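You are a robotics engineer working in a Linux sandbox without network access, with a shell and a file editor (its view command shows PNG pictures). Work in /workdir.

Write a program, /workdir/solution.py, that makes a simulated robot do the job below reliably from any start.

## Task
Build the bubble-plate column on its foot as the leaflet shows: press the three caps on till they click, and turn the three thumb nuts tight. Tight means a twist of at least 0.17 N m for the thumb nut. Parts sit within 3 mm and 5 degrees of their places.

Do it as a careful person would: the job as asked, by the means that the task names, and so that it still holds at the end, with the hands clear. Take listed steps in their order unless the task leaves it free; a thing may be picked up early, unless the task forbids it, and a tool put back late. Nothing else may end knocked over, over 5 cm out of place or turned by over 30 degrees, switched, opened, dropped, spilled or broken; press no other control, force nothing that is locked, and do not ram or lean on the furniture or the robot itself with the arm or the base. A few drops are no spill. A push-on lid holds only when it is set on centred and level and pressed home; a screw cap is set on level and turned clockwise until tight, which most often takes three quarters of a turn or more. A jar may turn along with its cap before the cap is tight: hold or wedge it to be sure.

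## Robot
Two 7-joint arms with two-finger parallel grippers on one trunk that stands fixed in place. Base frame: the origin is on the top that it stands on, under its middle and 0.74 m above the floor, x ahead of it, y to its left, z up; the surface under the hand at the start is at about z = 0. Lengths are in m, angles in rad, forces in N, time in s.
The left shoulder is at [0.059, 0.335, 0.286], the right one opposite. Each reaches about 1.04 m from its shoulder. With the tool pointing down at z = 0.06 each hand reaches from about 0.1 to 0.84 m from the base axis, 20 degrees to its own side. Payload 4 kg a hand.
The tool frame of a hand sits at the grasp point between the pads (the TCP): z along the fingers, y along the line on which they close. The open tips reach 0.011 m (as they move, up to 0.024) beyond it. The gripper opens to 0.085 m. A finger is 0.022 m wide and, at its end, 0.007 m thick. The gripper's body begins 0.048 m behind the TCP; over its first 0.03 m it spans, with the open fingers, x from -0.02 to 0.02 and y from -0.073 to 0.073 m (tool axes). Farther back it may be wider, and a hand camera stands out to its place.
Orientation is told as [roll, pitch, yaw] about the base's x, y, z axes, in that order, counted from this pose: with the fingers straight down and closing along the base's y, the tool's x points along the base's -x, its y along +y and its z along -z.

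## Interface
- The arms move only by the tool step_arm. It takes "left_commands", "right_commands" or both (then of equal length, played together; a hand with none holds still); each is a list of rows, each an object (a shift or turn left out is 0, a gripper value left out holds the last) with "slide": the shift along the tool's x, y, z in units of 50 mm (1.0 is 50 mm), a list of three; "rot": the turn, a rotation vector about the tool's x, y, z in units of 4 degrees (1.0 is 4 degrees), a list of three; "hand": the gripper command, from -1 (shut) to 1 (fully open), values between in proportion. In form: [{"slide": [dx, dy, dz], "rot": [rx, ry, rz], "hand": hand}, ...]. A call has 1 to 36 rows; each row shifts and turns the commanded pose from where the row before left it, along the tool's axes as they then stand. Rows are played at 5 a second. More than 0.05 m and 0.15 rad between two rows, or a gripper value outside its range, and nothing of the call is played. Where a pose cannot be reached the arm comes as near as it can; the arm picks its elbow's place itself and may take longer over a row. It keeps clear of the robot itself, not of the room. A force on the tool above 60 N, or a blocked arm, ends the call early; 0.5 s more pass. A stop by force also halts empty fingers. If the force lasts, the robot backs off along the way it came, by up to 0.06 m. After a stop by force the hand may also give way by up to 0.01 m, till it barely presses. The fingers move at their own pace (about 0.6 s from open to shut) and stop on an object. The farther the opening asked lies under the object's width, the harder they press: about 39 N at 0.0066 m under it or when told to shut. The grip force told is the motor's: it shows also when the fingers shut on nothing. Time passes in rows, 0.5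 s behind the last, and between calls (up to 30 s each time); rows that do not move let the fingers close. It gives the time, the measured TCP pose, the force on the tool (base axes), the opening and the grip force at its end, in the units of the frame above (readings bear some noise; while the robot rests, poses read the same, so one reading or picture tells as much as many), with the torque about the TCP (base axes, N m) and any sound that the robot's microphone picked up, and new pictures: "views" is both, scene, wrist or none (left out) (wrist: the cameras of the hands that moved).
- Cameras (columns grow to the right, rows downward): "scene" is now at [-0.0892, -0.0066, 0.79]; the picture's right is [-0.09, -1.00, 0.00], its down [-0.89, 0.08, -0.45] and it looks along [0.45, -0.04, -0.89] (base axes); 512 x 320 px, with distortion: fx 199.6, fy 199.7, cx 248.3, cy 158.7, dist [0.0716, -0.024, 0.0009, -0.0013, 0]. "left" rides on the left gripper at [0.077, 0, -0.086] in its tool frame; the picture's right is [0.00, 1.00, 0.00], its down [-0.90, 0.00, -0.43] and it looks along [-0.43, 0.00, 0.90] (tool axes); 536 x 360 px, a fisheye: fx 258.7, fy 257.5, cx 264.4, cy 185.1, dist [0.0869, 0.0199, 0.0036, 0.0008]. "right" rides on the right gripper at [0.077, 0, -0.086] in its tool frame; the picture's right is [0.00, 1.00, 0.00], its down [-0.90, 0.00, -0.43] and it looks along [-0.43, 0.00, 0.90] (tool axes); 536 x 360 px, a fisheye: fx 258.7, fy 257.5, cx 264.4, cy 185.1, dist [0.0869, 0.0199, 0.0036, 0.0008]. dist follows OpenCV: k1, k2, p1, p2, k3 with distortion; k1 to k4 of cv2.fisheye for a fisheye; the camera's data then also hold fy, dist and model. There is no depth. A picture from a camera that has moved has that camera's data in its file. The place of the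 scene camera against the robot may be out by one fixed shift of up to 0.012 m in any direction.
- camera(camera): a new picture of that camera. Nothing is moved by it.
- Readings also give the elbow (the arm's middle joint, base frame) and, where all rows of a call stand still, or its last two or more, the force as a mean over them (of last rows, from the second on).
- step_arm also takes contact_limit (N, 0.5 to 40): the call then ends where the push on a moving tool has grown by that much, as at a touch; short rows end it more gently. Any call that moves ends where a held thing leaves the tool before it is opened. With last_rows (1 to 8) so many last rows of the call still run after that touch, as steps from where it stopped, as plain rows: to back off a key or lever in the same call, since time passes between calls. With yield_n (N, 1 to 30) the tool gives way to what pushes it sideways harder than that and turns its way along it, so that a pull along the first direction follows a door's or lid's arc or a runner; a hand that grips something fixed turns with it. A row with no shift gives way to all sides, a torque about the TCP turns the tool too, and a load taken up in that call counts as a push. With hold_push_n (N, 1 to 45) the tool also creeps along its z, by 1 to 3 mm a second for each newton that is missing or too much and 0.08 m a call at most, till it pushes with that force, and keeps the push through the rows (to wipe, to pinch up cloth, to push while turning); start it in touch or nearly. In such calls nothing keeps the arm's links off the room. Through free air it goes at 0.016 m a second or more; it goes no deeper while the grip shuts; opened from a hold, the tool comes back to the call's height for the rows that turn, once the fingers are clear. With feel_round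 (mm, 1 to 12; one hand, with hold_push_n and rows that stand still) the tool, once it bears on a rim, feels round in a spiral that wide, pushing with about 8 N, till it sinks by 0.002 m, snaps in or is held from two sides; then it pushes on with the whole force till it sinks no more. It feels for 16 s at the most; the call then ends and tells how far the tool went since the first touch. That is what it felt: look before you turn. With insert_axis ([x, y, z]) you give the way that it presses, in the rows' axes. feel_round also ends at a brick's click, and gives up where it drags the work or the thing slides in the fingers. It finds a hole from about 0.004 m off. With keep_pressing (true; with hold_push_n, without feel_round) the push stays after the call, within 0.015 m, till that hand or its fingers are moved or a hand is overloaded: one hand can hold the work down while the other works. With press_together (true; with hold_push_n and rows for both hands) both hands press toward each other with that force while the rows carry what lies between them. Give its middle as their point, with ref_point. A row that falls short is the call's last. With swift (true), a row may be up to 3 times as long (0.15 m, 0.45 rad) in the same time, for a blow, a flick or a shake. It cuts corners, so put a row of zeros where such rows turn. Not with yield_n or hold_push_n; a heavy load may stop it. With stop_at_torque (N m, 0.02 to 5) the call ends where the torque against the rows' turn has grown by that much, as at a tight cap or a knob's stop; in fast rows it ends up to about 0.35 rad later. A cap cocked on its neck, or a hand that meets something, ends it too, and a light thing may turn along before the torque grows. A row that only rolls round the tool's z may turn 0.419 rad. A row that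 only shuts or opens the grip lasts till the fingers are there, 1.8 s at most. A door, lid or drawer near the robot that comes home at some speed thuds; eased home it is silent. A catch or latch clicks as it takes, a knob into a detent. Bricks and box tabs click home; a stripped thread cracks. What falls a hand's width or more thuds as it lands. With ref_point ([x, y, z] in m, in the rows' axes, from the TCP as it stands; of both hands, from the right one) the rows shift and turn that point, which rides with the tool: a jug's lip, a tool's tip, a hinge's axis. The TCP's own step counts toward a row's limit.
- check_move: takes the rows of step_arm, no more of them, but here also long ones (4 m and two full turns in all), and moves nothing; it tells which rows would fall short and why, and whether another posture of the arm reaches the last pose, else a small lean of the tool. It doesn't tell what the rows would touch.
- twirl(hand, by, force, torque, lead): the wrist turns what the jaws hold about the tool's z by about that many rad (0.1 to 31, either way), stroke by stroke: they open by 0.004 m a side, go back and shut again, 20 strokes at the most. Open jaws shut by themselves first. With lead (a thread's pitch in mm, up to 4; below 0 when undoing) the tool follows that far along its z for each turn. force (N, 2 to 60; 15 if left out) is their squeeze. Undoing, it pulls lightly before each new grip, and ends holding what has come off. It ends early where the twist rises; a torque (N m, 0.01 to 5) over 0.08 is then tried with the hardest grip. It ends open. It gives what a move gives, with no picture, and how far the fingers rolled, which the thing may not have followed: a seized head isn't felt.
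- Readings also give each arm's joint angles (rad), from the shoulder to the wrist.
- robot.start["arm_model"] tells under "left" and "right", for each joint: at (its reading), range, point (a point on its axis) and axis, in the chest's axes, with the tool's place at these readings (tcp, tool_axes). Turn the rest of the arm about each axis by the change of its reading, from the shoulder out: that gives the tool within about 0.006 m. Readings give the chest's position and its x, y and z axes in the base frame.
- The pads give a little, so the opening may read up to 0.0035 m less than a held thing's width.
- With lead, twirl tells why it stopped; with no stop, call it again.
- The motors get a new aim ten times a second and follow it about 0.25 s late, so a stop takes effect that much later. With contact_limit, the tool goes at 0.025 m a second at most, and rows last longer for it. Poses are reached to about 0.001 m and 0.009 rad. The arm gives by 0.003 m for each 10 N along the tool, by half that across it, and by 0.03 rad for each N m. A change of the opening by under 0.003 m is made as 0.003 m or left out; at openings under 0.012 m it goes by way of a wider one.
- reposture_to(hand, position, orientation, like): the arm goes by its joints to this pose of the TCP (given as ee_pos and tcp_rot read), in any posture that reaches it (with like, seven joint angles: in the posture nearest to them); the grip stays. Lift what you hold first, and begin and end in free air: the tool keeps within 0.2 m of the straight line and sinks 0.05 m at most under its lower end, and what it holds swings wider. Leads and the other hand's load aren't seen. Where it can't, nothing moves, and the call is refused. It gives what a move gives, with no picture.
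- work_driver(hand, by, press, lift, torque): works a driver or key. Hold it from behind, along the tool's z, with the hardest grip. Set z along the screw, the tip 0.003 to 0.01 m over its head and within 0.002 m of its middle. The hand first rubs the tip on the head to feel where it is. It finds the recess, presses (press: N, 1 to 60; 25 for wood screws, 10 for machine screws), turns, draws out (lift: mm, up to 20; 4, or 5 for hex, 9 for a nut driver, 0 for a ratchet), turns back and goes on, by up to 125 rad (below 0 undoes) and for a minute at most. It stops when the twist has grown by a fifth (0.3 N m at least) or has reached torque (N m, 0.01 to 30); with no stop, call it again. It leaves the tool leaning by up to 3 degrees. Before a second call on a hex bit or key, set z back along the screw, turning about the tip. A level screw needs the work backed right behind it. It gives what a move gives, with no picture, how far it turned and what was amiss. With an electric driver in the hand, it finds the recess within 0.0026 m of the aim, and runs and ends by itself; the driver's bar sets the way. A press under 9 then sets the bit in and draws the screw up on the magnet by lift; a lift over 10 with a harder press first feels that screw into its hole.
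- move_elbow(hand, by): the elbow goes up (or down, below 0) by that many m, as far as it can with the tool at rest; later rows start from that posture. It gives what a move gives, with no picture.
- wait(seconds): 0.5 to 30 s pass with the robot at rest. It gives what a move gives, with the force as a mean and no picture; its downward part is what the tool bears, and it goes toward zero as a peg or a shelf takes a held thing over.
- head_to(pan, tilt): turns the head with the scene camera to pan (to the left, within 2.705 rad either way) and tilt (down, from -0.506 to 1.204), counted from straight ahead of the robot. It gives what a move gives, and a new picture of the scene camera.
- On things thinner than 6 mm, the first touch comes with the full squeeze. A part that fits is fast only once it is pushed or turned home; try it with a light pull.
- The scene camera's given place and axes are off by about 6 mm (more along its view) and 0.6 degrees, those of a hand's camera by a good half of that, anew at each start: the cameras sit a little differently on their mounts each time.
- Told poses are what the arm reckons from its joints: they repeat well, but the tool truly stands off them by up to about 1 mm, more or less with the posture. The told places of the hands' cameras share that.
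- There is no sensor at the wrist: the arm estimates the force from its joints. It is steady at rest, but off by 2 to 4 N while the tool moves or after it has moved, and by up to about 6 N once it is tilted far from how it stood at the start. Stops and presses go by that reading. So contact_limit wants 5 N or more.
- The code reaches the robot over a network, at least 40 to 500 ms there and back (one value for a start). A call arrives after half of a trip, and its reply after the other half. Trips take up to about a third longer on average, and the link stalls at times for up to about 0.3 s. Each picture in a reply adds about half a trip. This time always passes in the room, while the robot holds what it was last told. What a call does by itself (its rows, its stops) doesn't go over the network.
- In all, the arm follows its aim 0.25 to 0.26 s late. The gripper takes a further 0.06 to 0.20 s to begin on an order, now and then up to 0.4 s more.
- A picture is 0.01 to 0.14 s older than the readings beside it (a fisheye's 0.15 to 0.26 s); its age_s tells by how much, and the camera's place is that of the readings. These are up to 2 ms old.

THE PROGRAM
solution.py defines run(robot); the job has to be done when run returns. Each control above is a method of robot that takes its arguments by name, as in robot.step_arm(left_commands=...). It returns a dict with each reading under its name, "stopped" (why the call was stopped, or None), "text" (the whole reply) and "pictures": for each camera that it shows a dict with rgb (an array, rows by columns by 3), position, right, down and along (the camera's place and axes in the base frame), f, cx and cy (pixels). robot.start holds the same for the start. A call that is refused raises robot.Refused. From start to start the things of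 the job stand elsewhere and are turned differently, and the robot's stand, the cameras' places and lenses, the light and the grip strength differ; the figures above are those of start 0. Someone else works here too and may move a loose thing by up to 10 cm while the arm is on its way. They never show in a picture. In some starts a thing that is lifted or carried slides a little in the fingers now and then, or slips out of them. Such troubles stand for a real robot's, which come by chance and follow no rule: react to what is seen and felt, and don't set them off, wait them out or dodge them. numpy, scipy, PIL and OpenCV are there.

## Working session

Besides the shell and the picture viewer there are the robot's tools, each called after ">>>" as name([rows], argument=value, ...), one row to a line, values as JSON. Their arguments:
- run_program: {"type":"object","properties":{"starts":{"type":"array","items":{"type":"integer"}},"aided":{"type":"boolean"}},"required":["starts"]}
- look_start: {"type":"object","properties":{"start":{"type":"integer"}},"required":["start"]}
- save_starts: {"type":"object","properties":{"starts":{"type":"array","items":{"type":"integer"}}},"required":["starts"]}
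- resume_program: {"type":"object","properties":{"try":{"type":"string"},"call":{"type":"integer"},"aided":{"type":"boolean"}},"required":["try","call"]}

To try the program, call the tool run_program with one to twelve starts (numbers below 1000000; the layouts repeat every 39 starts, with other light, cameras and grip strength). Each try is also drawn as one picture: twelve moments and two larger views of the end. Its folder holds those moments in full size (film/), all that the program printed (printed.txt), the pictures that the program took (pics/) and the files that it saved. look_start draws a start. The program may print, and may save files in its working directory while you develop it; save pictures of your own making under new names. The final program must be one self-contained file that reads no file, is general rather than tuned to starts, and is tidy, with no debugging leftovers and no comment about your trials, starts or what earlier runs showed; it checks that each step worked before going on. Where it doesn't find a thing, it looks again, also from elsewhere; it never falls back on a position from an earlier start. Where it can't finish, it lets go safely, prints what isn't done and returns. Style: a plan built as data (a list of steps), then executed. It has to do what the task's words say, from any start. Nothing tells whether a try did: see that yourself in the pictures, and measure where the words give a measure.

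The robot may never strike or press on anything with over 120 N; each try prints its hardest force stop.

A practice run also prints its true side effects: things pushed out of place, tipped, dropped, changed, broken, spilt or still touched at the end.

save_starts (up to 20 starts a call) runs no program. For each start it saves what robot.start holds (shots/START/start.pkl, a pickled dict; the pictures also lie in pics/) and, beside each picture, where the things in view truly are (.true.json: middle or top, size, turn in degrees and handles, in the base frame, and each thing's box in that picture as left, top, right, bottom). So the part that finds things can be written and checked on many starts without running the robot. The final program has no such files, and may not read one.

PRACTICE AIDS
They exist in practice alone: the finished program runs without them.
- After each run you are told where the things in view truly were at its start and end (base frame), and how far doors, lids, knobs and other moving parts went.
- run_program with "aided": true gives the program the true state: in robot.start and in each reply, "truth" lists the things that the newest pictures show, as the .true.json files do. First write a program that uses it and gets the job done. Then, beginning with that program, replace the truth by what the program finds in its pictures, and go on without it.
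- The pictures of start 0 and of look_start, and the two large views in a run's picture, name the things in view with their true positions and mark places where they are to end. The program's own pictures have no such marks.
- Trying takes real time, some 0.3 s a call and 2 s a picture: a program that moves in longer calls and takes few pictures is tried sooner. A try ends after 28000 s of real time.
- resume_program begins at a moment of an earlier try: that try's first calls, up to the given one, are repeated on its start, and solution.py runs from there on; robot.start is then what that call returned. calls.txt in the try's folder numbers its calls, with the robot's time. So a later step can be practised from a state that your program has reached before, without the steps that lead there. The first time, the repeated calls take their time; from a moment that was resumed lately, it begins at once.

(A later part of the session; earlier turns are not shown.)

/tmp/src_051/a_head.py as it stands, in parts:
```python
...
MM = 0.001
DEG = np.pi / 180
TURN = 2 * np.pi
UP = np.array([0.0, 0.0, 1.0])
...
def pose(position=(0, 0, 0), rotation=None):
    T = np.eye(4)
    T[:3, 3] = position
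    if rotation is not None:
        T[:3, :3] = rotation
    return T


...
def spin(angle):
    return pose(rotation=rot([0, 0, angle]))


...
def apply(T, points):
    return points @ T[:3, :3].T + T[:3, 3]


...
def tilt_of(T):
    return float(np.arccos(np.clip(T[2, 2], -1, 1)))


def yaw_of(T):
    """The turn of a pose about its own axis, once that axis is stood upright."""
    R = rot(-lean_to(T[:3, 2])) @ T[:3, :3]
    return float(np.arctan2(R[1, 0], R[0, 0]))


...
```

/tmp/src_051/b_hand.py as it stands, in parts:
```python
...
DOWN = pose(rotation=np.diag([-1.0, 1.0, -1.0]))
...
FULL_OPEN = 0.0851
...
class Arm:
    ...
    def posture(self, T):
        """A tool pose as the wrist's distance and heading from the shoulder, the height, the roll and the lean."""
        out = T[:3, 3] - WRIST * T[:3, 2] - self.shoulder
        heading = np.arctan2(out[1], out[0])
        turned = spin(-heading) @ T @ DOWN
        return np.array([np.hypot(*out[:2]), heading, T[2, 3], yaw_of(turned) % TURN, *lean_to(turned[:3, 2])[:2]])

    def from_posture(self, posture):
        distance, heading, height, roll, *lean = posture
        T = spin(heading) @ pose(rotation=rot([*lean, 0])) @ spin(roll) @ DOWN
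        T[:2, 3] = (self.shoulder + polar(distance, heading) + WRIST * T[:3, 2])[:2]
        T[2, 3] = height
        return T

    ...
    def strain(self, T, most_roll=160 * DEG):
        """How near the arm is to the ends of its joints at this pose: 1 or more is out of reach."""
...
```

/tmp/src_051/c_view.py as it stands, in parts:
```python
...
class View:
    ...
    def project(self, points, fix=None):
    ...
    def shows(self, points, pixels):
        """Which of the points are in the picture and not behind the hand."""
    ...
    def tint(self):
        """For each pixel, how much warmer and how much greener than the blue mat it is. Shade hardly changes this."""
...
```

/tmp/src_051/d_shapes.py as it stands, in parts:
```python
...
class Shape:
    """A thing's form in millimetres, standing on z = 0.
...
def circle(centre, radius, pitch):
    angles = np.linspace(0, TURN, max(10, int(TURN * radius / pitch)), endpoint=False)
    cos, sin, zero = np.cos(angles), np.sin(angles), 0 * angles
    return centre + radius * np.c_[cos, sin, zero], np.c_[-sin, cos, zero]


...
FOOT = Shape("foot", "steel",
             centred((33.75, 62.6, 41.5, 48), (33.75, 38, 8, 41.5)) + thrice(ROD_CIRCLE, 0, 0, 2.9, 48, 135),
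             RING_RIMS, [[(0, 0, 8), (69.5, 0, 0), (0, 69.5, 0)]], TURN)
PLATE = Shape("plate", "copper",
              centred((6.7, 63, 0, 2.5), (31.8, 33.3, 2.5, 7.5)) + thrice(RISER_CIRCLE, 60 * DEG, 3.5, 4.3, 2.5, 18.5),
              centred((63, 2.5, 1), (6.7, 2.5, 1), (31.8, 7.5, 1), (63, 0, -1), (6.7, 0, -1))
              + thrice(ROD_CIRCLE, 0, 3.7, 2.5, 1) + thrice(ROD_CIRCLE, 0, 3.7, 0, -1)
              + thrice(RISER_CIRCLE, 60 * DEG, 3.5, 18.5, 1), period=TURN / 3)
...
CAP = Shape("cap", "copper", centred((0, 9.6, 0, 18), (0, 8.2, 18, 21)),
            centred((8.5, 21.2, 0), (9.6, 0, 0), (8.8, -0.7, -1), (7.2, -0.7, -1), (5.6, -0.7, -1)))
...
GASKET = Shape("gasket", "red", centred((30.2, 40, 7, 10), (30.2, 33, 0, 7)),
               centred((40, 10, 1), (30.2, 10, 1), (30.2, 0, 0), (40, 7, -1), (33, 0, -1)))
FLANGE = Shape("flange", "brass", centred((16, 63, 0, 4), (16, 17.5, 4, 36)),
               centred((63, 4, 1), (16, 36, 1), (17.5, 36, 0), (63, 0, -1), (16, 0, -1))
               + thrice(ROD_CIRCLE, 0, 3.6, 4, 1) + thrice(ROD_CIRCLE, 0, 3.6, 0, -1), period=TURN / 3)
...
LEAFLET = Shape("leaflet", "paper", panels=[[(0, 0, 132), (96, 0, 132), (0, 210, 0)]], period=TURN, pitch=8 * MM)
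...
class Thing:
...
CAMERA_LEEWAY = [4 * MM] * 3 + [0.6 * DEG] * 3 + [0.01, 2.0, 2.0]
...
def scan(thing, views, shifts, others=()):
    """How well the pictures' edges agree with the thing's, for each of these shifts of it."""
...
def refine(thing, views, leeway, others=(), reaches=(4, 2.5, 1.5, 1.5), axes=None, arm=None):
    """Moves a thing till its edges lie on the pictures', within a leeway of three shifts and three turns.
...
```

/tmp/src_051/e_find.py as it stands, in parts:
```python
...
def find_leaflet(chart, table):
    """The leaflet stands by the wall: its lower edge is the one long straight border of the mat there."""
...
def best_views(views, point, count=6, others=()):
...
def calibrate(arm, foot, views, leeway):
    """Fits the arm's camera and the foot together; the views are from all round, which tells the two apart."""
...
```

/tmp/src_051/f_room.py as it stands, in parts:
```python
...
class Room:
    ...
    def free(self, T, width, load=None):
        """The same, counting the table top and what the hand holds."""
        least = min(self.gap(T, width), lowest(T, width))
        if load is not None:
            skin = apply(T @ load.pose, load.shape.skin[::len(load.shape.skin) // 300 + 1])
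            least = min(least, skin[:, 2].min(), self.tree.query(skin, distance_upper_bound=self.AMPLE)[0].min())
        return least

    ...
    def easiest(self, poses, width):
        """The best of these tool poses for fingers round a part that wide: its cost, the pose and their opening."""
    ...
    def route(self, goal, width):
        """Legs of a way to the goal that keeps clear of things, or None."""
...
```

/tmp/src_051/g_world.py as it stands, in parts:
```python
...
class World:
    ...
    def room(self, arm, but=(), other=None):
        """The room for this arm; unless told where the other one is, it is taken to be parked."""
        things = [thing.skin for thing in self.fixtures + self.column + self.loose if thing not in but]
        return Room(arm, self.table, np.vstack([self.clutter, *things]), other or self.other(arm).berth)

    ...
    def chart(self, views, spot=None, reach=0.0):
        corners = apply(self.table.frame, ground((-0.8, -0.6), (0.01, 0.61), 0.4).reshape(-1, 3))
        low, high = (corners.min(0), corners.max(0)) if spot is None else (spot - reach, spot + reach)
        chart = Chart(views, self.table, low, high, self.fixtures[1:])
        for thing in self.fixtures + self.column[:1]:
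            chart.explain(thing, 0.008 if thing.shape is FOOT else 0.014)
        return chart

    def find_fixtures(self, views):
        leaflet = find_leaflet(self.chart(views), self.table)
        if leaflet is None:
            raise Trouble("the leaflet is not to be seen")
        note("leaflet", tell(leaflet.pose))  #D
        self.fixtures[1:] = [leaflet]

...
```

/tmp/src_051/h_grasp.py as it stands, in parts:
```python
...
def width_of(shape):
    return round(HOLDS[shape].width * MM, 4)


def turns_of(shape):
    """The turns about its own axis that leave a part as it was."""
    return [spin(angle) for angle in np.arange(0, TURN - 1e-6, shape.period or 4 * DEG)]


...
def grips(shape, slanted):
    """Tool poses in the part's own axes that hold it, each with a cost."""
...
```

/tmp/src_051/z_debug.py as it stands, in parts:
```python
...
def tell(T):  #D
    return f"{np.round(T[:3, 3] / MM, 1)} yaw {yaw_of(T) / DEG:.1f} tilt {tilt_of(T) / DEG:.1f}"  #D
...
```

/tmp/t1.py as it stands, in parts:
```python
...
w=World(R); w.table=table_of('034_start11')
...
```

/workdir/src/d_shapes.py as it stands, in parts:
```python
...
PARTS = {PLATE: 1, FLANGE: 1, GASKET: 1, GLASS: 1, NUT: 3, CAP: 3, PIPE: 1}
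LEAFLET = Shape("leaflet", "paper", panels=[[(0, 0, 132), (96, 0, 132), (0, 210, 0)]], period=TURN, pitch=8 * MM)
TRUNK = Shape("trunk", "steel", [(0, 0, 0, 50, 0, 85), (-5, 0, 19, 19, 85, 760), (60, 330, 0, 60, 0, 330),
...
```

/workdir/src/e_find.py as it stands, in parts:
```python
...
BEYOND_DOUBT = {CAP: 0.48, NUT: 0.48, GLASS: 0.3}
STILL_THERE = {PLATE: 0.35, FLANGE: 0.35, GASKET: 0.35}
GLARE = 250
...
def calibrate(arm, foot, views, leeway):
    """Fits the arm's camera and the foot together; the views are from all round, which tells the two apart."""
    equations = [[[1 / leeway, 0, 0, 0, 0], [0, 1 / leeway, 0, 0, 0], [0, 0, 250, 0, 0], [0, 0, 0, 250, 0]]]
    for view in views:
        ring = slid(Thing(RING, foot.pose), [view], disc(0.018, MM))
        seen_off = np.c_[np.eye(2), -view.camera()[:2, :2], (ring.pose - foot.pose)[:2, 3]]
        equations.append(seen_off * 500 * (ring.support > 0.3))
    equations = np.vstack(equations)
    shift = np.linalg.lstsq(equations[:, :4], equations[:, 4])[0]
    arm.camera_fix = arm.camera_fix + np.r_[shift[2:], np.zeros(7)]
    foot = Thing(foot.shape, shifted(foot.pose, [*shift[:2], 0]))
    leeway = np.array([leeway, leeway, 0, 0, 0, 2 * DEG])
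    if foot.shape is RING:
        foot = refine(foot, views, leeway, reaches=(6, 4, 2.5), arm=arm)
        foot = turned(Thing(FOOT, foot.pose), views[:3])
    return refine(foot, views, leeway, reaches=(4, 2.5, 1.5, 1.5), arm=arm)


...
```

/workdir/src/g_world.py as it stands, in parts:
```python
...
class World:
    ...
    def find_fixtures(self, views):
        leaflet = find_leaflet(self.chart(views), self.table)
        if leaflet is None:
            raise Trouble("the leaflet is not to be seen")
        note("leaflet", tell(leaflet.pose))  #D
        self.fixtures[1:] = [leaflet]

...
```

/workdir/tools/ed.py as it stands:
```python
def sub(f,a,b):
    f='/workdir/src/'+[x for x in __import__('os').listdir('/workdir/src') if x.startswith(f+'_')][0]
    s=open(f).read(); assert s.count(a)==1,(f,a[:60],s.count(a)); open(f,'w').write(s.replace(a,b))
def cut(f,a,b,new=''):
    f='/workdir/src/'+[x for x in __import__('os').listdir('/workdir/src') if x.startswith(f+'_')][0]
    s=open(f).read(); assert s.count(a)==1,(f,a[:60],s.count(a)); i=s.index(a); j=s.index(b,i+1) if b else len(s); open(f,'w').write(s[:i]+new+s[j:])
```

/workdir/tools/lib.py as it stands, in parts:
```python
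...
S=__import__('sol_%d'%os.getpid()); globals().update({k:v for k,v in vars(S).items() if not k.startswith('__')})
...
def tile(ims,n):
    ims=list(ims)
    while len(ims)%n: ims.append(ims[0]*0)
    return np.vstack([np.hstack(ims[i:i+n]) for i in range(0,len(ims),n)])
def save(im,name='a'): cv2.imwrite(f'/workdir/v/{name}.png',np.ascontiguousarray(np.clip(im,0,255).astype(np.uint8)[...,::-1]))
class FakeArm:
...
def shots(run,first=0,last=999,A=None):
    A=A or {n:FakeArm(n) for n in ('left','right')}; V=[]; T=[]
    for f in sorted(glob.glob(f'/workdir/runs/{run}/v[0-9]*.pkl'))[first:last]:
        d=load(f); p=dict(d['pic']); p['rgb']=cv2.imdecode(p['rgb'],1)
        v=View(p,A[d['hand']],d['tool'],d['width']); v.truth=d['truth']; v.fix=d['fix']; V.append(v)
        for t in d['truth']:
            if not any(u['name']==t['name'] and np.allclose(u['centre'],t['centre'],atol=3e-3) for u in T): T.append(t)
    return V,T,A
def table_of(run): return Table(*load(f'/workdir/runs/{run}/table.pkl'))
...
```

```bash
cd /workdir; echo 1038; sed -n 85,125p runs/052_start1038/log.txt | grep -v "blob\|large" | cut -c1-190; echo 1030; grep -n -m1 -B22 "TROUBLE the gasket" runs/052_start1030/log.txt | cut -c1-190; grep "track gasket" runs/052_start1030/log.txt; grep -n "track" runs/052_start1030/log.txt | head -20
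```

```text
1038
  found plate [310.  297.5  18.5] yaw 73.5 tilt 0.2 0.78
  found flange [ 361.4 -153.4    0.6] yaw 69.0 tilt 0.2 0.76
  found gasket [ 196.9 -111.8    0.6] yaw 0.0 tilt 0.0 0.92
  found glass [ 336.9 -338.8   -0.2] yaw 0.0 tilt 0.3 0.62
  found nut [274.5   2.7   0.3] yaw 0.0 tilt 0.0 0.83
  found nut [ 418.9 -327.8    0.7] yaw 0.0 tilt 0.0 0.8
  found nut [217.3  25.    0.3] yaw 0.0 tilt 0.0 0.78
  found cap [ 89.4 132.8   0.2] yaw -0.0 tilt 0.0 0.78
  found cap [456.4  88.6  -0.1] yaw -0.0 tilt 0.1 0.77
  found cap [184.5 305.4   0.3] yaw 0.0 tilt 0.0 0.74
  found pipe [418.2 182.1  -0. ] yaw -0.0 tilt 0.2 0.59
STEP clear the foot
STEP slide the plate down the rods
      [217] step_arm l=31 p [197.4 706.8 358. ] yaw -109.9 tilt 0.2 F [1.5, -0.4, 1.0] w 0.0851 q [-0.6  0.3  0.8  1.5 -0.2  1.5  0.2]  
      [219] step_arm l=1 p [196.6 706.4 359.9] yaw -110.2 tilt 0.2 F [0.8, 0.2, 0.6] w 0.0851 q [-0.6  0.3  0.8  1.5 -0.2  1.5  0.2]  
      [230] step_arm r=36 p [382.6 236.8 254.5] yaw -27.3 tilt 3.6 F [2.2, -7.7, 31.6] w 0.0868 q [ 0.9  0.9 -0.3  0.7  0.3  1.5  1.5]  
      [231] step_arm r=2 p [318.9 276.8 222. ] yaw -15.2 tilt 0.7 F [1.0, 0.3, -0.4] w 0.0851 q [ 1.1  1.  -0.4  0.6  0.3  1.6  1.6]  
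      [233] step_arm r=4 p [319.9 278.9 108.9] yaw -15.2 tilt 0.2 F [-0.1, 0.3, -1.7] w 0.0851 q [ 1.   1.1 -0.4  0.8  0.3  1.3  1.6]  
      picture v030 right
      [240] step_arm r=20 p [314.3 283.  109.1] yaw -105.2 tilt 0.2 F [-0.4, 0.1, 0.1] w 0.0851 q [ 1.2  1.  -0.1  0.8  0.1  1.3  0.1]  
      picture v031 right
      [247] step_arm r=24 p [291.6 292.1 108.8] yaw 150.2 tilt 0.3 F [-1.5, -1.1, -0.5] w 0.0851 q [ 1.3  1.   0.3  0.8 -0.3  1.3 -1.6]  
      picture v032 right
  again plate [312.9 298.1  17.6] yaw 140.6 tilt 2.5 0.07
      [253] step_arm r=4 p [323.3 263.8 228.5] yaw 150.2 tilt 0.2 F [-1.3, -0.3, -1.7] w 0.0851 q [ 1.2  0.9  0.3  0.7 -0.2  1.6 -1.6]  
1030
1326-  again nut [ 545.5 -139.5    0.1] yaw 0.0 tilt 0.0 0.68
1327-  again nut [ 365.5 -290.2    0.7] yaw 0.0 tilt 0.5 0.74
1328-    large gasket [143.2 -71.4   0.3] yaw 0.0 tilt 0.4 0.92
1329-  found gasket [143.2 -71.4   0.3] yaw 0.0 tilt 0.4 0.92
1330-  grasp gasket ('left', 0.8, 0.0275, '[  7.2 -33.7  26.5] yaw -168.0 tilt 0.0', 'tool', '[ 150.4 -102.8   27.9] yaw -168.0 tilt 1.7')
1331-      [2694] step_arm r=36 p [ 231.8 -698.9  359.2] yaw 115.7 tilt 0.8 F [2.7, -0.9, 1.5] w 0.0853 q [-0.8  0.2  0.4  1.5 -0.1  1.5  0.1]  
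1332-      [2695] step_arm r=1 p [ 196.8 -704.7  361.6] yaw 109.8 tilt 0.1 F [1.2, -0.4, 0.1] w 0.0853 q [-0.9  0.2  0.4  1.5 -0.1  1.5  0.1]  
1333-      [2697] step_arm r=1 p [ 196.1 -705.9  359.4] yaw 109.9 tilt 0.1 F [1.3, -0.4, 0.9] w 0.0853 q [-0.9  0.2  0.4  1.5 -0.1  1.5  0.1]  
1334-      [2705] step_arm l=31 p [147.4 -98.6 111.9] yaw -168.0 tilt 1.4 F [-1.4, 0.9, -2.3] w 0.028 q [ 1.2  0.5 -0.2  1.8  0.1  0.7 -1.7]  
1335-      [2707] step_arm l=1 p [ 150.2 -101.   113.1] yaw -168.1 tilt 1.9 F [-1.4, 2.6, -1.2] w 0.028 q [ 1.2  0.5 -0.2  1.8  0.1  0.7 -1.7]  
1336-      picture v344 left
1337-    track gasket [-1.4 -1.5 -1.6] 0.68 0.68
1338-     -> [143.3 -69.9   0.5] yaw -168.0 tilt 3.0 TRUE-EST [ 0.8 -1.4 -0.5] yaw -143.0 tilt 0
1339-      [2713] step_arm l=20 contact_limit=8 p [ 149.3 -101.4   44.5] yaw -168.1 tilt 3.0 F [-2.2, 1.3, -3.6] w 0.028 q [ 1.3  0.7 -0.1  1.9  0.2  0.5 -1.8]  
1340-      crept [ 0.1 -0.4  0.4] [-0.17 -0.45 -0.02]
1341-      picture v345 left
1342-    track gasket [ 0.6 -0.3 -1.3] 0.37 0.35
1343-     -> [143.3 -69.9   0.4] yaw -168.0 tilt 3.2 TRUE-EST [ 0.8 -1.3 -0.3] yaw -143.0 tilt 0
1344-      [2717] step_arm l=10 contact_limit=8 p [ 150.1 -101.9   28.5] yaw -168.0 tilt 2.9 F [-2.7, -0.2, -2.6] w 0.028 q [ 1.3  0.7 -0.1  1.9  0.2  0.5 -1.8]  
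1345-      crept [-0.4 -0.3 -0.2] [-0.26 -0.16 -0.01]
1346-      picture v346 left
1347-    track gasket [ 0.9 -0.1 -1.1] 0.37 0.33
1348:TROUBLE the gasket is no longer in its place
    track gasket [-1.4 -1.5 -1.6] 0.68 0.68
    track gasket [ 0.6 -0.3 -1.3] 0.37 0.35
    track gasket [ 0.9 -0.1 -1.1] 0.37 0.33
    track gasket [-1.5 -1.4 -1.7] 0.72 0.72
    track gasket [ 0.1 -0.6 -1.3] 0.37 0.36
    track gasket [ 0.3 -0.6 -1.1] 0.35 0.32
    track gasket [-0.7 -1.1 -1.3] 0.66 0.66
    track gasket [-0.8 -0.8 -2.4] 0.41 0.36
    track gasket [ 0.5  0.2 -0.8] 0.42 0.34
    track gasket [-0.8 -1.1 -1.4] 0.67 0.67
    track gasket [ 0.  -0.4 -1.7] 0.4 0.39
    track gasket [ 0.5  0.2 -0.9] 0.39 0.34
    track gasket [-1.5 -1.7 -1.4] 0.65 0.65
    track gasket [ 0.4 -0.5 -1.1] 0.38 0.37
    track gasket [ 0.8 -0.4 -0.8] 0.34 0.33
    track gasket [-2.2 -1.3 -2. ] 0.68 0.68
    track gasket [-0.1 -0.3 -1.3] 0.29 0.29
    track gasket [-1.8 -1.5 -1.7] 0.67 0.67
    track gasket [ 0.2 -0.3 -1.5] 0.33 0.32
    track gasket [-2.3 -1.1 -2.2] 0.68 0.68
    track gasket [-0.6  0.  -1.9] 0.31 0.31
472:    track plate [-2.9 -0.  -1.4] 0.68 0.68
477:    track plate [-2.2 -0.6 -1.8] 0.5 0.5
482:    track plate [-2.3 -0.8 -2.4] 0.53 0.52
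604:    track plate [-1.3  2.6 -3.2] 0.64 0.64
609:    track plate [-0.4  0.9 -0.4] 0.44 0.44
614:    track plate [-0.   0.8 -1.2] 0.41 0.41
677:    track pipe [-0.1  0.  -0. ] 0.64 0.64
682:    track pipe [-0.3 -0.1  0.1] 0.71 0.71
687:    track pipe [ 0.1 -0.2  0.2] 0.73 0.72
751:    track cap [ 1.  -1.4 -0.1] 0.78 0.78
756:    track cap [ 0.4 -0.4 -0.3] 0.7 0.7
761:    track cap [ 0.  -0.4 -0.5] 0.69 0.69
816:    track cap [-0.   0.1  0. ] 0.84 0.84
821:    track cap [-0.1  0.1  0.1] 0.79 0.79
826:    track cap [-0.1  0.1  0.2] 0.8 0.8
884:    track cap [0.2 0.1 0.1] 0.88 0.88
889:    track cap [-0.1  0.   0.2] 0.6 0.6
894:    track cap [-0.4 -0.1  0.3] 0.73 0.73
946:    track glass [-0.2  1.3  0.7] 0.68 0.68
951:    track glass [-0.2  0.9  0.7] 0.64 0.64
```

```bash
cd /workdir; echo 1018; n=$(grep -n -m1 "STEP set cap 3" runs/052_start1018/log.txt | cut -d: -f1); grep -n "found\|TROUBLE" runs/052_start1018/log.txt | head -24 | cut -c1-120; tail -n +$n runs/052_start1018/log.txt | grep -v "picture\|step_arm\|move_elbow" | cut -c1-170 | uniq -c | head -40
```

```text
1018
86:  found plate [295.4  26.6   4.8] yaw 103.8 tilt 3.8 0.73
88:  found flange [ 110.8 -177.7    0.2] yaw 8.3 tilt 0.4 0.7
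90:  found gasket [ 335.  -239.4   -0.3] yaw 0.0 tilt 0.2 0.88
92:  found glass [115.5  93.5   0.2] yaw -0.0 tilt 0.3 0.59
102:  found nut [359.5 -84.1  -0.2] yaw 0.0 tilt 0.1 0.81
103:  found nut [405.2  17.8   0. ] yaw -0.0 tilt 0.0 0.77
104:  found nut [ 296.  -114.4   -0.3] yaw 0.0 tilt 0.0 0.76
105:  found cap [112.3 195.6  -0. ] yaw 0.0 tilt 0.1 0.75
106:  found cap [423.6 105.5  -0. ] yaw 0.0 tilt 0.1 0.73
107:  found cap [313.6 253.9  -0. ] yaw -0.0 tilt 0.0 0.7
108:  found pipe [278.6 524.9  -0.4] yaw -0.0 tilt 0.2 0.52
343:TROUBLE the cap is no longer in its place
430:  found cap [297.4 306.3   5.9] yaw 0.0 tilt 0.1 0.3
497:  found nut [371.6  34.5   0.3] yaw 0.0 tilt 0.0 0.71
498:  found cap [369.3 140.6   0. ] yaw -0.0 tilt 0.1 0.54
662:TROUBLE there is no way to take the cap
711:TROUBLE there is no way to take the cap
760:TROUBLE there is no way to take the cap
809:TROUBLE there is no way to take the cap
858:TROUBLE there is no way to take the cap
907:TROUBLE there is no way to take the cap
956:TROUBLE there is no way to take the cap
1005:TROUBLE there is no way to take the cap
      1 STEP set cap 3 on its riser
      1   again glass [116.4  93.6   0.9] yaw 0.0 tilt 0.7 0.58
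      1     blob [296. 322.] 268 cap/0/6 0.30
      1     blob [-15. 376.] 299 cap/0/6 0.26
      1   found cap [297.4 306.3   5.9] yaw 0.0 tilt 0.1 0.3
      1   again cap [299.2 307.7   0.5] yaw 0.0 tilt 0.1 0.27
      1     blob [299. 308.] 49 cap/0/0 0.27 cap/180/21 0.22 cap/91/10 0.27
      1   again flange [ 110.7 -177.5    0.1] yaw 8.1 tilt 0.2 0.71
      1   again gasket [ 335.  -239.4   -0.4] yaw 0.0 tilt 0.2 0.89
      1   again glass [116.1  93.2   0.4] yaw 0.0 tilt 0.6 0.57
      1   again nut [359.4 -84.2  -0.1] yaw 0.0 tilt 0.1 0.74
      1   again nut [403.8  18.5   0.4] yaw 0.0 tilt 0.1 0.04
      1   again nut [ 296.  -114.6   -0.4] yaw 0.0 tilt 0.1 0.76
      1     blob [  -8. -385.] 184 nut/0/0 0.08 cap/0/-0 0.21
      1     blob [372.  35.] 146 nut/0/0 0.71 cap/0/0 0.10
      1     blob [374. 140.] 62 nut/0/0 0.09 cap/0/0 0.54
      1     blob [-27. 321.] 24 nut/0/-0 0.06 cap/0/0 0.10
      1     blob [626. 345.] 14 nut/0/0 0.06 cap/0/-0 0.14
      1   found nut [371.6  34.5   0.3] yaw 0.0 tilt 0.0 0.71
      1   found cap [369.3 140.6   0. ] yaw -0.0 tilt 0.1 0.54
      1   again nut [371.7  34.4   0.5] yaw -0.0 tilt 0.1 0.75
      1   again cap [370.2 140.4   0.1] yaw -0.0 tilt 0.0 0.61
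      1     blob [370. 140.] 49 cap/0/0 0.62 cap/180/20 0.33 cap/95/9 0.37
      4   grasp cap None
      1   grasp cap ('left', 2.82, 0.0356, '[-18.6  -1.3  27.2] yaw 4.0 tilt 45.0', 'tool', '[216.7 -21.3  28.2] yaw 1.7 tilt 45.1')
      5   grasp cap None
      1   grasp cap ('left', 3.08, 0.0356, '[-18.6   0.   27.2] yaw 180.0 tilt 45.0', 'tool', '[200.  -36.7  28.2] yaw 90.0 tilt 45.0')
      3   grasp cap None
      1   grasp cap ('left', 2.53, 0.0356, '[-19.4   0.   25.4] yaw 180.0 tilt 60.0', 'tool', '[314.9 -40.   29. ] yaw 180.0 tilt 30.0')
      1   grasp cap ('left', 2.55, 0.0356, '[-19.4   0.   25.4] yaw 180.0 tilt 60.0', 'tool', '[310.6 -29.4  29. ] yaw -135.0 tilt 30.0')
      1   grasp cap None
      1   grasp cap ('right', 2.81, 0.0356, '[-18.6  -1.3  27.2] yaw 4.0 tilt 45.0', 'tool', '[289.1 -27.3  28.2] yaw 136.7 tilt 45.1')
      1   grasp cap ('left', 2.63, 0.0356, '[-19.3   1.4  25.4] yaw 176.0 tilt 60.0', 'tool', '[285.1 -41.4  28.9] yaw -1.1 tilt 30.2')
      1   grasp cap ('left', 2.56, 0.0356, '[-19.4  -0.   25.4] yaw 180.0 tilt 60.0', 'tool', '[289.4 -50.6  29. ] yaw 45.0 tilt 30.0')
      1   grasp cap ('left', 2.55, 0.0356, '[-19.4   0.   25.4] yaw 180.0 tilt 60.0', 'tool', '[300.  -54.9  29. ] yaw 90.0 tilt 30.0')
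      1   grasp cap ('left', 2.57, 0.0356, '[-19.4   0.   25.4] yaw 180.0 tilt 60.0', 'tool', '[310.6 -50.6  29. ] yaw 135.0 tilt 30.0')
      3   grasp cap None
      1   grasp cap ('left', 2.5, 0.0356, '[-18.6   1.3  27.2] yaw -4.0 tilt 45.0', 'tool', '[ 410.9 -147.3   28.2] yaw 43.3 tilt 45.1')
      1   grasp cap ('left', 2.48, 0.0356, '[-19.3  -1.4  25.4] yaw -176.0 tilt 60.0', 'tool', '[ 401.4 -145.1   28.9] yaw -88.9 tilt 30.2')
      1   grasp cap ('right', 3.02, 0.0356, '[-18.6  -1.3  27.2] yaw -176.0 tilt 45.0', 'tool', '[ 389.1 -147.3   28.2] yaw -43.3 tilt 45.1')
```

```bash
cd /workdir; cat > /tmp/a1.py <<'EOF'
import sys; sys.path.insert(0,'/tmp')
from t1 import *
V,T,A=shots('052_start1038',0,31)
print([ (t['name'],t['centre'],t.get('size'),t['yaw'],t['tilt']) for t in T if t['name'] in('leaflet','bubble plate','peg block')])
w.table=table_of('052_start1038'); print(w.table.frame[:3,3], yaw_of(w.table.frame)/DEG, w.table.depth)
w.column=[Thing(FOOT,pose([0.34,0.1,0]))]; w.fixtures[1]=Thing(LEAFLET,pose([0.595,-0.0064,0])@spin(-1.5*DEG))
a=w.arms[1]; room=w.room(a)
a.aim=a.from_posture([0.4,-70*DEG,0.36,np.pi,0,0]); a.readings['right_joint angles']=[-.7,.2,.7,1.5,0,1.5,.1]
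goal=V[30].tool
r=room.route(goal,FULL_OPEN)
for l in r:
    print('leg',len(l),np.round(a.posture(l[-1]),2))
    for Tt in l[::8]: print('   ',np.round(Tt[:3,3],3),round(room.free(Tt,FULL_OPEN),3),round(a.strain(Tt,TURN),2))
EOF
timeout 100 python3 /tmp/a1.py; grep -n "step_arm r" runs/052_start1038/log.txt | sed -n 20,34p | cut -c1-170
```

```text
[('bubble plate', [0.31, 0.297, 0.027], [0.126, 0.126, 0.018], -17.0, 0), ('peg block', [0.38, 0.42, 0.015], [0.05, 0.05, 0.03], -90.0, 0), ('leaflet', [0.597, -0.005, 0.133], [0.42, 0.193, 0.265], -92.0, 0), ('leaflet', [0.338, 0.363, 0.051], [0.42, 0.193, 0.265], -40.0, 109), ('peg block', [0.283, 0.643, 0.015], [0.05, 0.05, 0.03], -95.0, 0)]
[0.77  0.095 0.   ] 0.0 0.8399999737739563
leg 132 [ 0.66  1.17  0.22  4.85 -0.   -0.  ]
    [ 0.204 -0.705  0.359] 0.03 0.51
    [ 0.265 -0.694  0.35 ] 0.03 0.45
    [ 0.325 -0.673  0.342] 0.03 0.39
    [ 0.383 -0.642  0.333] 0.03 0.38
    [ 0.437 -0.602  0.325] 0.03 0.41
    [ 0.486 -0.552  0.317] 0.03 0.45
    [ 0.529 -0.493  0.308] 0.03 0.48
    [ 0.563 -0.427  0.3  ] 0.03 0.52
    [ 0.587 -0.354  0.291] 0.03 0.56
    [ 0.601 -0.276  0.283] 0.03 0.6
    [ 0.603 -0.195  0.274] 0.025 0.64
    [ 0.592 -0.112  0.266] 0.03 0.68
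    [ 0.569 -0.029  0.257] 0.03 0.73
    [0.532 0.051 0.249] 0.03 0.77
    [0.483 0.126 0.24 ] 0.03 0.82
    [0.422 0.196 0.232] 0.03 0.87
    [0.349 0.256 0.223] 0.03 0.92
leg 10 [ 0.66  1.17  0.11  4.85 -0.   -0.  ]
    [0.319 0.277 0.209] 0.03 0.92
    [0.32  0.279 0.12 ] 0.03 0.82
67:      [163] step_arm r=7 p [330.9 118.6 180.9] yaw 105.0 tilt 0.2 F [0.1, 0.3, 0.0] w 0.0851 q [ 1.4  0.7  0.7  1.4 -0.4  1.2 -2. ]  
71:      [176] step_arm r=31 p [ 198.  -706.5  360.9] yaw 109.9 tilt 0.2 F [-0.7, 1.6, -0.5] w 0.0851 q [-0.7  0.2  0.7  1.5 -0.1  1.5  0.2]  
113:      [230] step_arm r=36 p [382.6 236.8 254.5] yaw -27.3 tilt 3.6 F [2.2, -7.7, 31.6] w 0.0868 q [ 0.9  0.9 -0.3  0.7  0.3  1.5  1.5]  
114:      [231] step_arm r=2 p [318.9 276.8 222. ] yaw -15.2 tilt 0.7 F [1.0, 0.3, -0.4] w 0.0851 q [ 1.1  1.  -0.4  0.6  0.3  1.6  1.6]  
115:      [233] step_arm r=4 p [319.9 278.9 108.9] yaw -15.2 tilt 0.2 F [-0.1, 0.3, -1.7] w 0.0851 q [ 1.   1.1 -0.4  0.8  0.3  1.3  1.6]  
117:      [240] step_arm r=20 p [314.3 283.  109.1] yaw -105.2 tilt 0.2 F [-0.4, 0.1, 0.1] w 0.0851 q [ 1.2  1.  -0.1  0.8  0.1  1.3  0.1]  
119:      [247] step_arm r=24 p [291.6 292.1 108.8] yaw 150.2 tilt 0.3 F [-1.5, -1.1, -0.5] w 0.0851 q [ 1.3  1.   0.3  0.8 -0.3  1.3 -1.6]  
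125:      [253] step_arm r=4 p [323.3 263.8 228.5] yaw 150.2 tilt 0.2 F [-1.3, -0.3, -1.7] w 0.0851 q [ 1.2  0.9  0.3  0.7 -0.2  1.6 -1.6]  
127:      [262] step_arm r=36 p [283.9 277.9 228.4] yaw -42.9 tilt 0.2 F [-1.3, -0.2, -0.5] w 0.0851 q [ 1.2  0.9 -0.2  0.7  0.2  1.6  1.1]  
128:      [264] step_arm r=6 p [276.  280.3 228.3] yaw -15.1 tilt 0.4 F [-0.6, -0.2, -2.3] w 0.0851 q [ 1.2  0.9 -0.3  0.7  0.2  1.6  1.6]  
139:      [276] step_arm r=36 p [ 270.1 -690.5  352.3] yaw 127.5 tilt 0.5 F [-0.8, -0.4, -0.5] w 0.0851 q [-0.5  0.3  0.7  1.4 -0.2  1.5  0.3]  
140:      [278] step_arm r=3 p [ 196.1 -705.5  361.7] yaw 110.0 tilt 0.3 F [0.5, 0.1, -1.0] w 0.0851 q [-0.6  0.2  0.8  1.5 -0.2  1.5  0.2]  
141:      [280] step_arm r=1 p [ 196.1 -706.7  359.6] yaw 110.0 tilt 0.3 F [-0.4, 1.1, 0.5] w 0.0851 q [-0.6  0.2  0.8  1.5 -0.2  1.5  0.2]  
172:      [354] step_arm r=21 p [ 500.2 -162.2  318.5] yaw -90.1 tilt 0.2 F [-0.2, 1.0, -1.2] w 0.0851 q [ 0.3  0.4 -0.   1.3  0.   1.4  1.2]  
174:      [357] step_arm r=4 p [ 499.1 -282.7  317.6] yaw -90.2 tilt 0.1 F [0.1, 0.2, -0.8] w 0.0851 q [ 0.1  0.3 -0.   1.4  0.   1.4  1.5]  
```

View /workdir/runs/051_start1018/film.png

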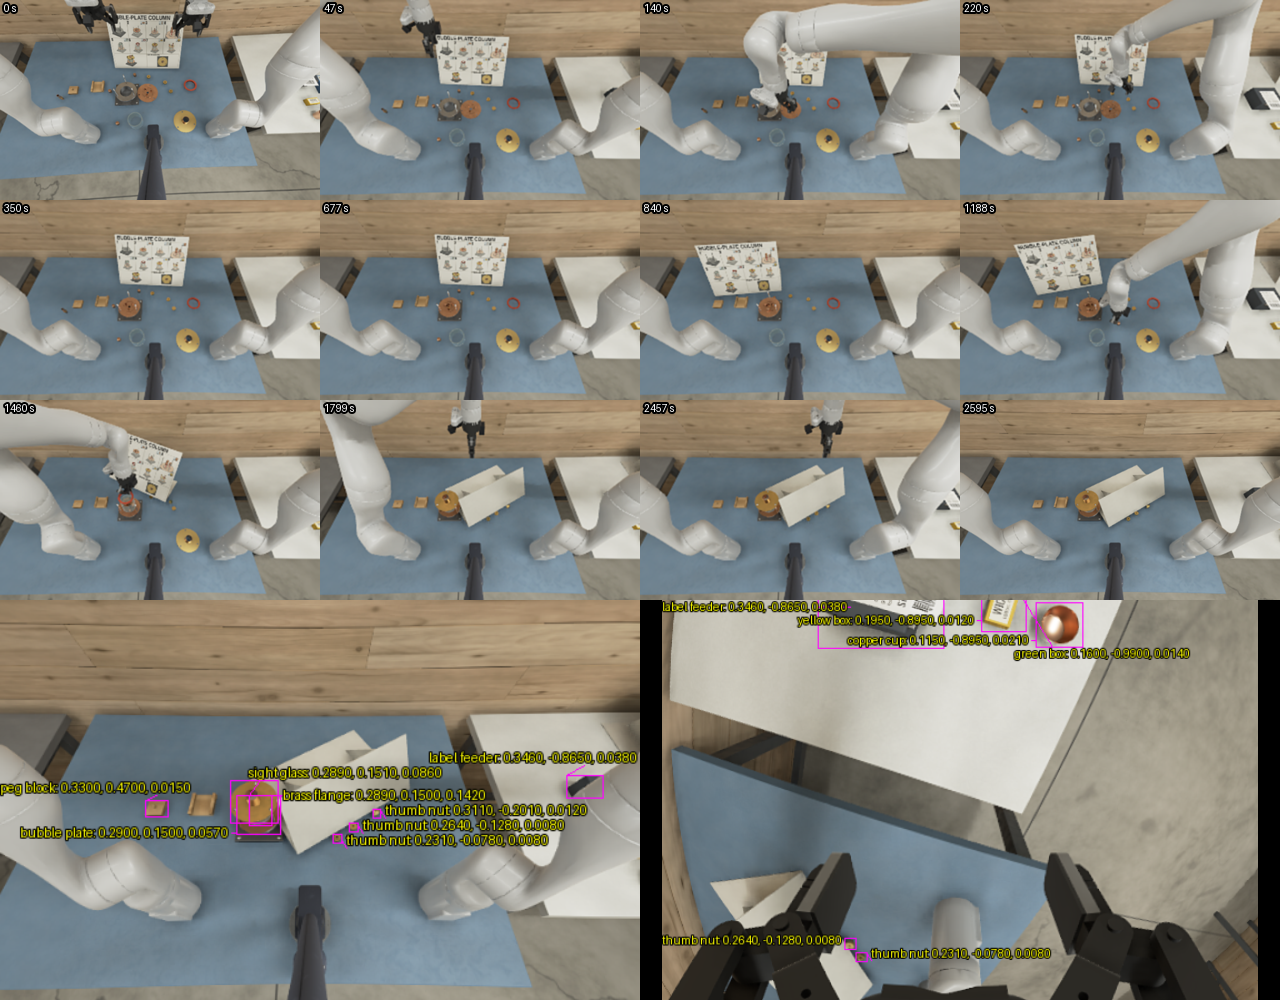

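```bash
cd /workdir; cat > /tmp/a2.py <<'EOF'
import sys; sys.path.insert(0,'/tmp')
from t1 import *
V,T,A=shots('052_start1038',0,18)
L=Thing(LEAFLET,pose([0.595,-0.0064,0])@spin(-1.5*DEG))
ims=[]
c=np.array([[-.096,-.21,0],[-.096,.21,0],[.096,.21,.264],[.096,-.21,.264],[-.096,-.21,0]])
P=np.vstack([np.linspace(c[i],c[i+1],40) for i in range(4)]); P=apply(L.pose,P)
sc=sorted(V,key=lambda v:-v.shows(P,v.project(P)).sum())
for v in sc[:4]:
    im=v.lens['rgb'].copy()
    for p in v.project(P): cv2.circle(im,(int(p[0]),int(p[1])),1,(255,0,0),-1)
    ims.append(im); print(np.round(v.eye,2))
save(tile(ims,2))
EOF
timeout 100 python3 /tmp/a2.py
```

```text
[0.5  0.22 0.41]
[0.5  0.33 0.41]
[0.5  0.1  0.41]
[0.27 0.09 0.4 ]
```

View /workdir/v/a.png

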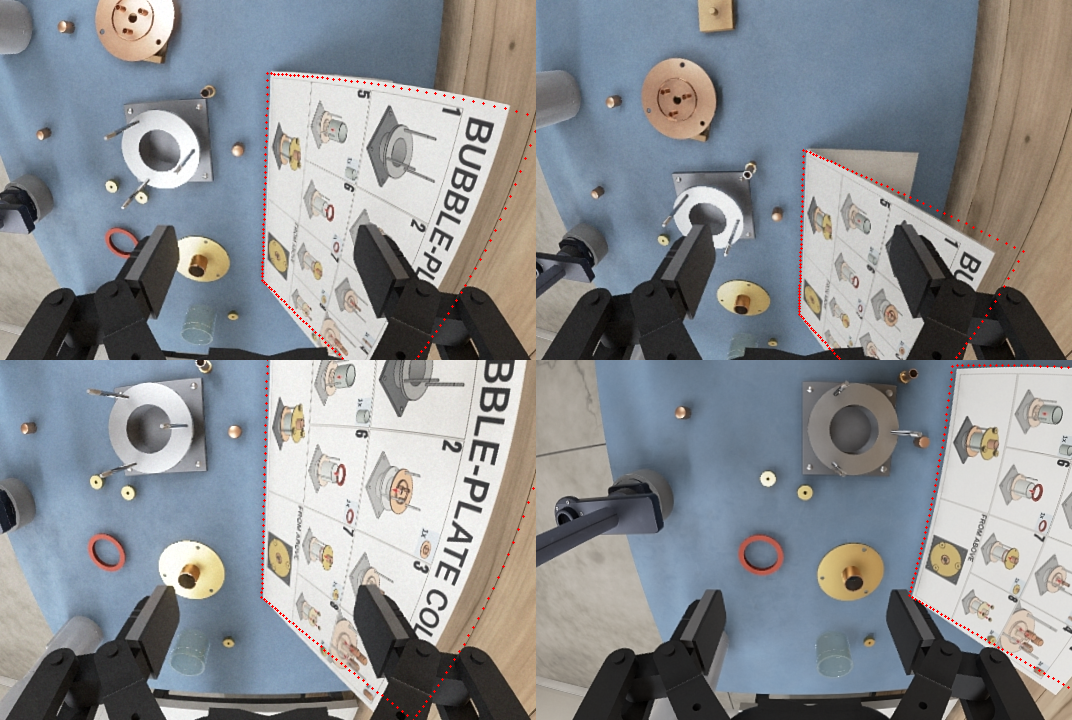

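```bash
cd /workdir; cat > /tmp/a3.py <<'EOF'
import sys; sys.path.insert(0,'/tmp')
from t1 import *
for run,T0 in (('052_start1038',pose([0.595,-0.0064,0])@spin(-1.5*DEG)),('052_start1030',pose([0.6322,0.197,0])@spin(-7.5*DEG)),('052_start1018',pose([0.5669,0.0182,0])@spin(-3*DEG)),('052_start1042',pose([0.653,0.0614,0])@spin(1.5*DEG))):
    V,T,A=shots(run,0,18); lf=[t for t in T if t['name']=='leaflet'][0]; print(run,lf['centre'],lf['size'],lf['yaw'])
    T0=pose([*lf['centre'][:2],0])@spin((lf['yaw']+90)*DEG)
    res=[]
    for top in np.arange(0,100,4):
        sh=Shape('l','paper',panels=[[((top-96)/2,0,132),((top+96)/2,0,132),(0,210,0)]],period=TURN,pitch=8*MM)
        res.append((round(float(scan(Thing(sh,T0),V,np.zeros((1,3)))[0]),2),top))
    print(sorted(res)[::-1][:4])
EOF
timeout 200 python3 /tmp/a3.py
cat > /tmp/a4.py <<'EOF'
import sys; sys.path.insert(0,'/tmp')
from t1 import *
A={n:FakeArm(n) for n in ('left','right')}
V,T,A=shots('052_start1030',0,30,A); L=[v for v in V if v.arm.name=='left']; close=L[-6:]
foot=Thing(FOOT,pose([0.3399,0.1499,0])@spin(0.2*DEG))
far=best_views(L[:-6],foot.pose[:3,3]+0.048*UP,4)
a=A['left']
def show(tag,fit): print(tag,tell(fit.pose),round(fit.support,2),np.round(a.camera_fix*np.r_[[1e3]*7,1,1],1))
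a.camera_fix=np.zeros(9); fit=calibrate(a,foot,close+far,1*MM); show('orig',fit)
for k in range(3): fit=refine(fit,close+far,np.array([MM,MM,0,0,0,2*DEG]),reaches=(4,2.5,1.5,1.5),arm=a); show(' again',fit)
for fl_ in (0.002,0.0005):
    S.CAMERA_LEEWAY[6]=fl_; a.camera_fix=np.zeros(9); fit=calibrate(a,foot,close+far,1*MM); show(f'f {fl_}',fit)
S.CAMERA_LEEWAY[6]=0.01
a.camera_fix=np.zeros(9); fit=calibrate(a,foot,close,1*MM); show('close only',fit)
EOF
timeout 200 python3 /tmp/a4.py; grep -h calibrated runs/04[0-9]_*/log.txt runs/050*/log.txt | awk '{s=$0; sub(/.*tilt 0.0 /,"",s); gsub(/[][]/," ",s); split(s,a," "); print a[1], a[8]}' | sort -n | awk '{printf "%s/%s ",$1,$2}'
```

```text
052_start1038 [0.597, -0.005, 0.133] [0.42, 0.193, 0.265] -92.0
[(0.41, 48), (0.4, 52), (0.4, 44), (0.38, 56)]
052_start1030 [0.636, 0.192, 0.133] [0.42, 0.193, 0.265] -98.0
[(0.43, 72), (0.41, 76), (0.41, 68), (0.38, 80)]
052_start1018 [0.573, 0.021, 0.133] [0.42, 0.193, 0.265] -93.0
[(0.4, 52), (0.38, 48), (0.36, 44), (0.34, 56)]
052_start1042 [0.655, 0.056, 0.133] [0.42, 0.193, 0.265] -88.0
[(0.27, 60), (0.26, 72), (0.25, 84), (0.25, 80)]
orig [340.1 149.8   0. ] yaw -0.1 tilt 0.0 0.55 [ -2.7   5.   -1.1  -3.8  -6.6   3.  -20.6  -1.7   1.4]
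 again [340.1 149.7   0. ] yaw -0.2 tilt 0.0 0.69 [-2.5  3.9 -8.9  3.5 -3.8  3.4 -0.9 -0.8 -1.1]
 again [340.1 149.7   0. ] yaw -0.2 tilt 0.0 0.69 [-2.5  3.9 -8.9  3.5 -3.8  3.3 -0.9 -0.8 -1.1]
 again [340.1 149.7   0. ] yaw -0.2 tilt 0.0 0.69 [-2.5  3.9 -8.9  3.5 -3.8  3.3 -0.9 -0.8 -1.1]
f 0.002 [340.  149.7   0. ] yaw -0.2 tilt 0.0 0.55 [ -2.6   5.3  -4.1  -3.5 -13.7   3.2 -11.   -3.4   1.5]
f 0.0005 [340.2 149.7   0. ] yaw -0.4 tilt 0.0 0.5 [ -2.3   5.1  -6.2  -2.8 -32.8   3.1  -0.8  -7.8   1.2]
close only [339.8 149.8   0. ] yaw -0.1 tilt 0.0 0.63 [-2.4  5.3 -9.4  6.3  0.3  4.3  3.3  0.4 -0.5]
0.65/0.4 0.65/6.3 0.66/-1.5 0.66/1.2 0.66/3.7 0.67/-0.3 0.67/-0.4 0.67/0.7 0.67/2.4 0.67/2.6 0.67/3.2 0.68/-0.5 0.68/5.5 0.69/1. 0.69/1. 0.69/1.1 0.69/1.4 0.69/1.5 0.69/1.5 0.69/1.7 0.69/2.1 0.7/-0.3 0.7/-0.4 0.7/-0.7 0.71/-0. 0.71/-0.9 0.71/-1.2 0.71/-2.6 0.71/1.2 0.71/2.3 0.71/3.2 0.72/-0.9 0.72/-1.4 0.72/0.8 0.72/1. 0.72/1.7 0.72/2. 0.72/2. 0.73/-0. 0.73/-0.6 0.73/-3.1 0.73/0.6 0.73/0.9 0.73/1.2 0.73/1.5 0.73/2.1 0.74/-0.1 0.74/-0.2 0.74/-0.2 0.74/-0.6 0.74/-1. 0.74/-1.3 0.74/0.5 0.75/-0.3 0.75/0.7 0.76/-3.1 0.76/1.1 0.77/-0.4 
```

```bash
cd /workdir; python3 - <<'EOF'
import sys; sys.path.insert(0,'tools')
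from ed import *
sub('d','''LEAFLET = Shape("leaflet", "paper", panels=[[(0, 0, 132), (96, 0, 132), (0, 210, 0)]], period=TURN, pitch=8 * MM)''',
'''LEAFLET = Shape("leaflet", "paper", period=TURN, pitch=8 * MM,
                panels=[[(-28, 0, 135), (68, 0, 135), (0, 215, 0)], [(70, 0, 270), (30, 0, 0), (0, 215, 0)]])''')
sub('e','''    return refine(foot, views, leeway, reaches=(4, 2.5, 1.5, 1.5), arm=arm)''','''    return refine(foot, views, leeway, reaches=(4, 2.5, 1.5, 1.5) * 3, arm=arm)''')
sub('e','{PLATE: 0.35, FLANGE: 0.35, GASKET: 0.35}','{PLATE: 0.3, FLANGE: 0.3}')
sub('g','''        leaflet = find_leaflet(self.chart(views), self.table)''','''        del self.fixtures[1:]
        leaflet = find_leaflet(self.chart(views), self.table)''')
sub('g','self.fixtures[1:] = [leaflet]','self.fixtures.append(leaflet)')
EOF
cat > /tmp/a5.py <<'EOF'
import sys; sys.path.insert(0,'/tmp')
from t1 import *
V,T,A=shots('052_start1042',0,18); w.table=table_of('052_start1042'); w.column=[]; w.find_fixtures(V); print(tell(w.fixtures[1].pose))
c=w.chart(V)
im=np.hstack([np.clip(c.tint[...,0]*400,0,255),np.clip(c.least*400,0,255)*c.known,c.solid*255]); 
v=best_views(V,np.array([.34,.1,.04]),1)[0]
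im=np.dstack([im]*3); p=v.lens['rgb']; out=np.zeros((max(im.shape[0],360),im.shape[1]+536,3)); out[:im.shape[0],:im.shape[1]]=im; out[:360,im.shape[1]:]=p
save(cv2.resize(out,None,fx=0.75,fy=0.75))
EOF
timeout 100 python3 /tmp/a5.py
cat > /tmp/a6.py <<'EOF'
import sys; sys.path.insert(0,'/tmp')
from t1 import *
w.table=table_of('052_start1018'); w.column=[Thing(FOOT,pose([0.29,0.15,0])),Thing(PLATE,pose([0.29,0.15,0.048]))]; w.fixtures[1]=Thing(LEAFLET,pose([0.5669,0.0182,0])@spin(-3*DEG))
th=Thing(CAP,pose([0.3702,0.1404,0])); w.loose=[th]
for a in w.arms:
  room=w.room(a,but=[th]); t0=time.time(); n=0
  for cost,grip in grips(CAP,True):
    if tilt_of(grip@DOWN)>50*DEG: continue
    r=room.easiest(th.pose@np.array(turns_of(CAP))@grip,width_of(CAP))
    if r[1] is not None: print(a.name,round(cost,2),round(r[0],2),tell(r[1]@DOWN)); n+=1
    if n>3 or time.time()-t0>25: break
  print(a.name,time.time()-t0,len(grips(CAP,True)))
EOF
timeout 100 python3 /tmp/a6.py
```

```text
[653.   61.4   0. ] yaw 1.5 tilt 0.0
left 25.148353576660156 615
right 0.65 1.83 [374.7 139.1  30.4] yaw 164.0 tilt 30.0
right 25.456968784332275 615
```

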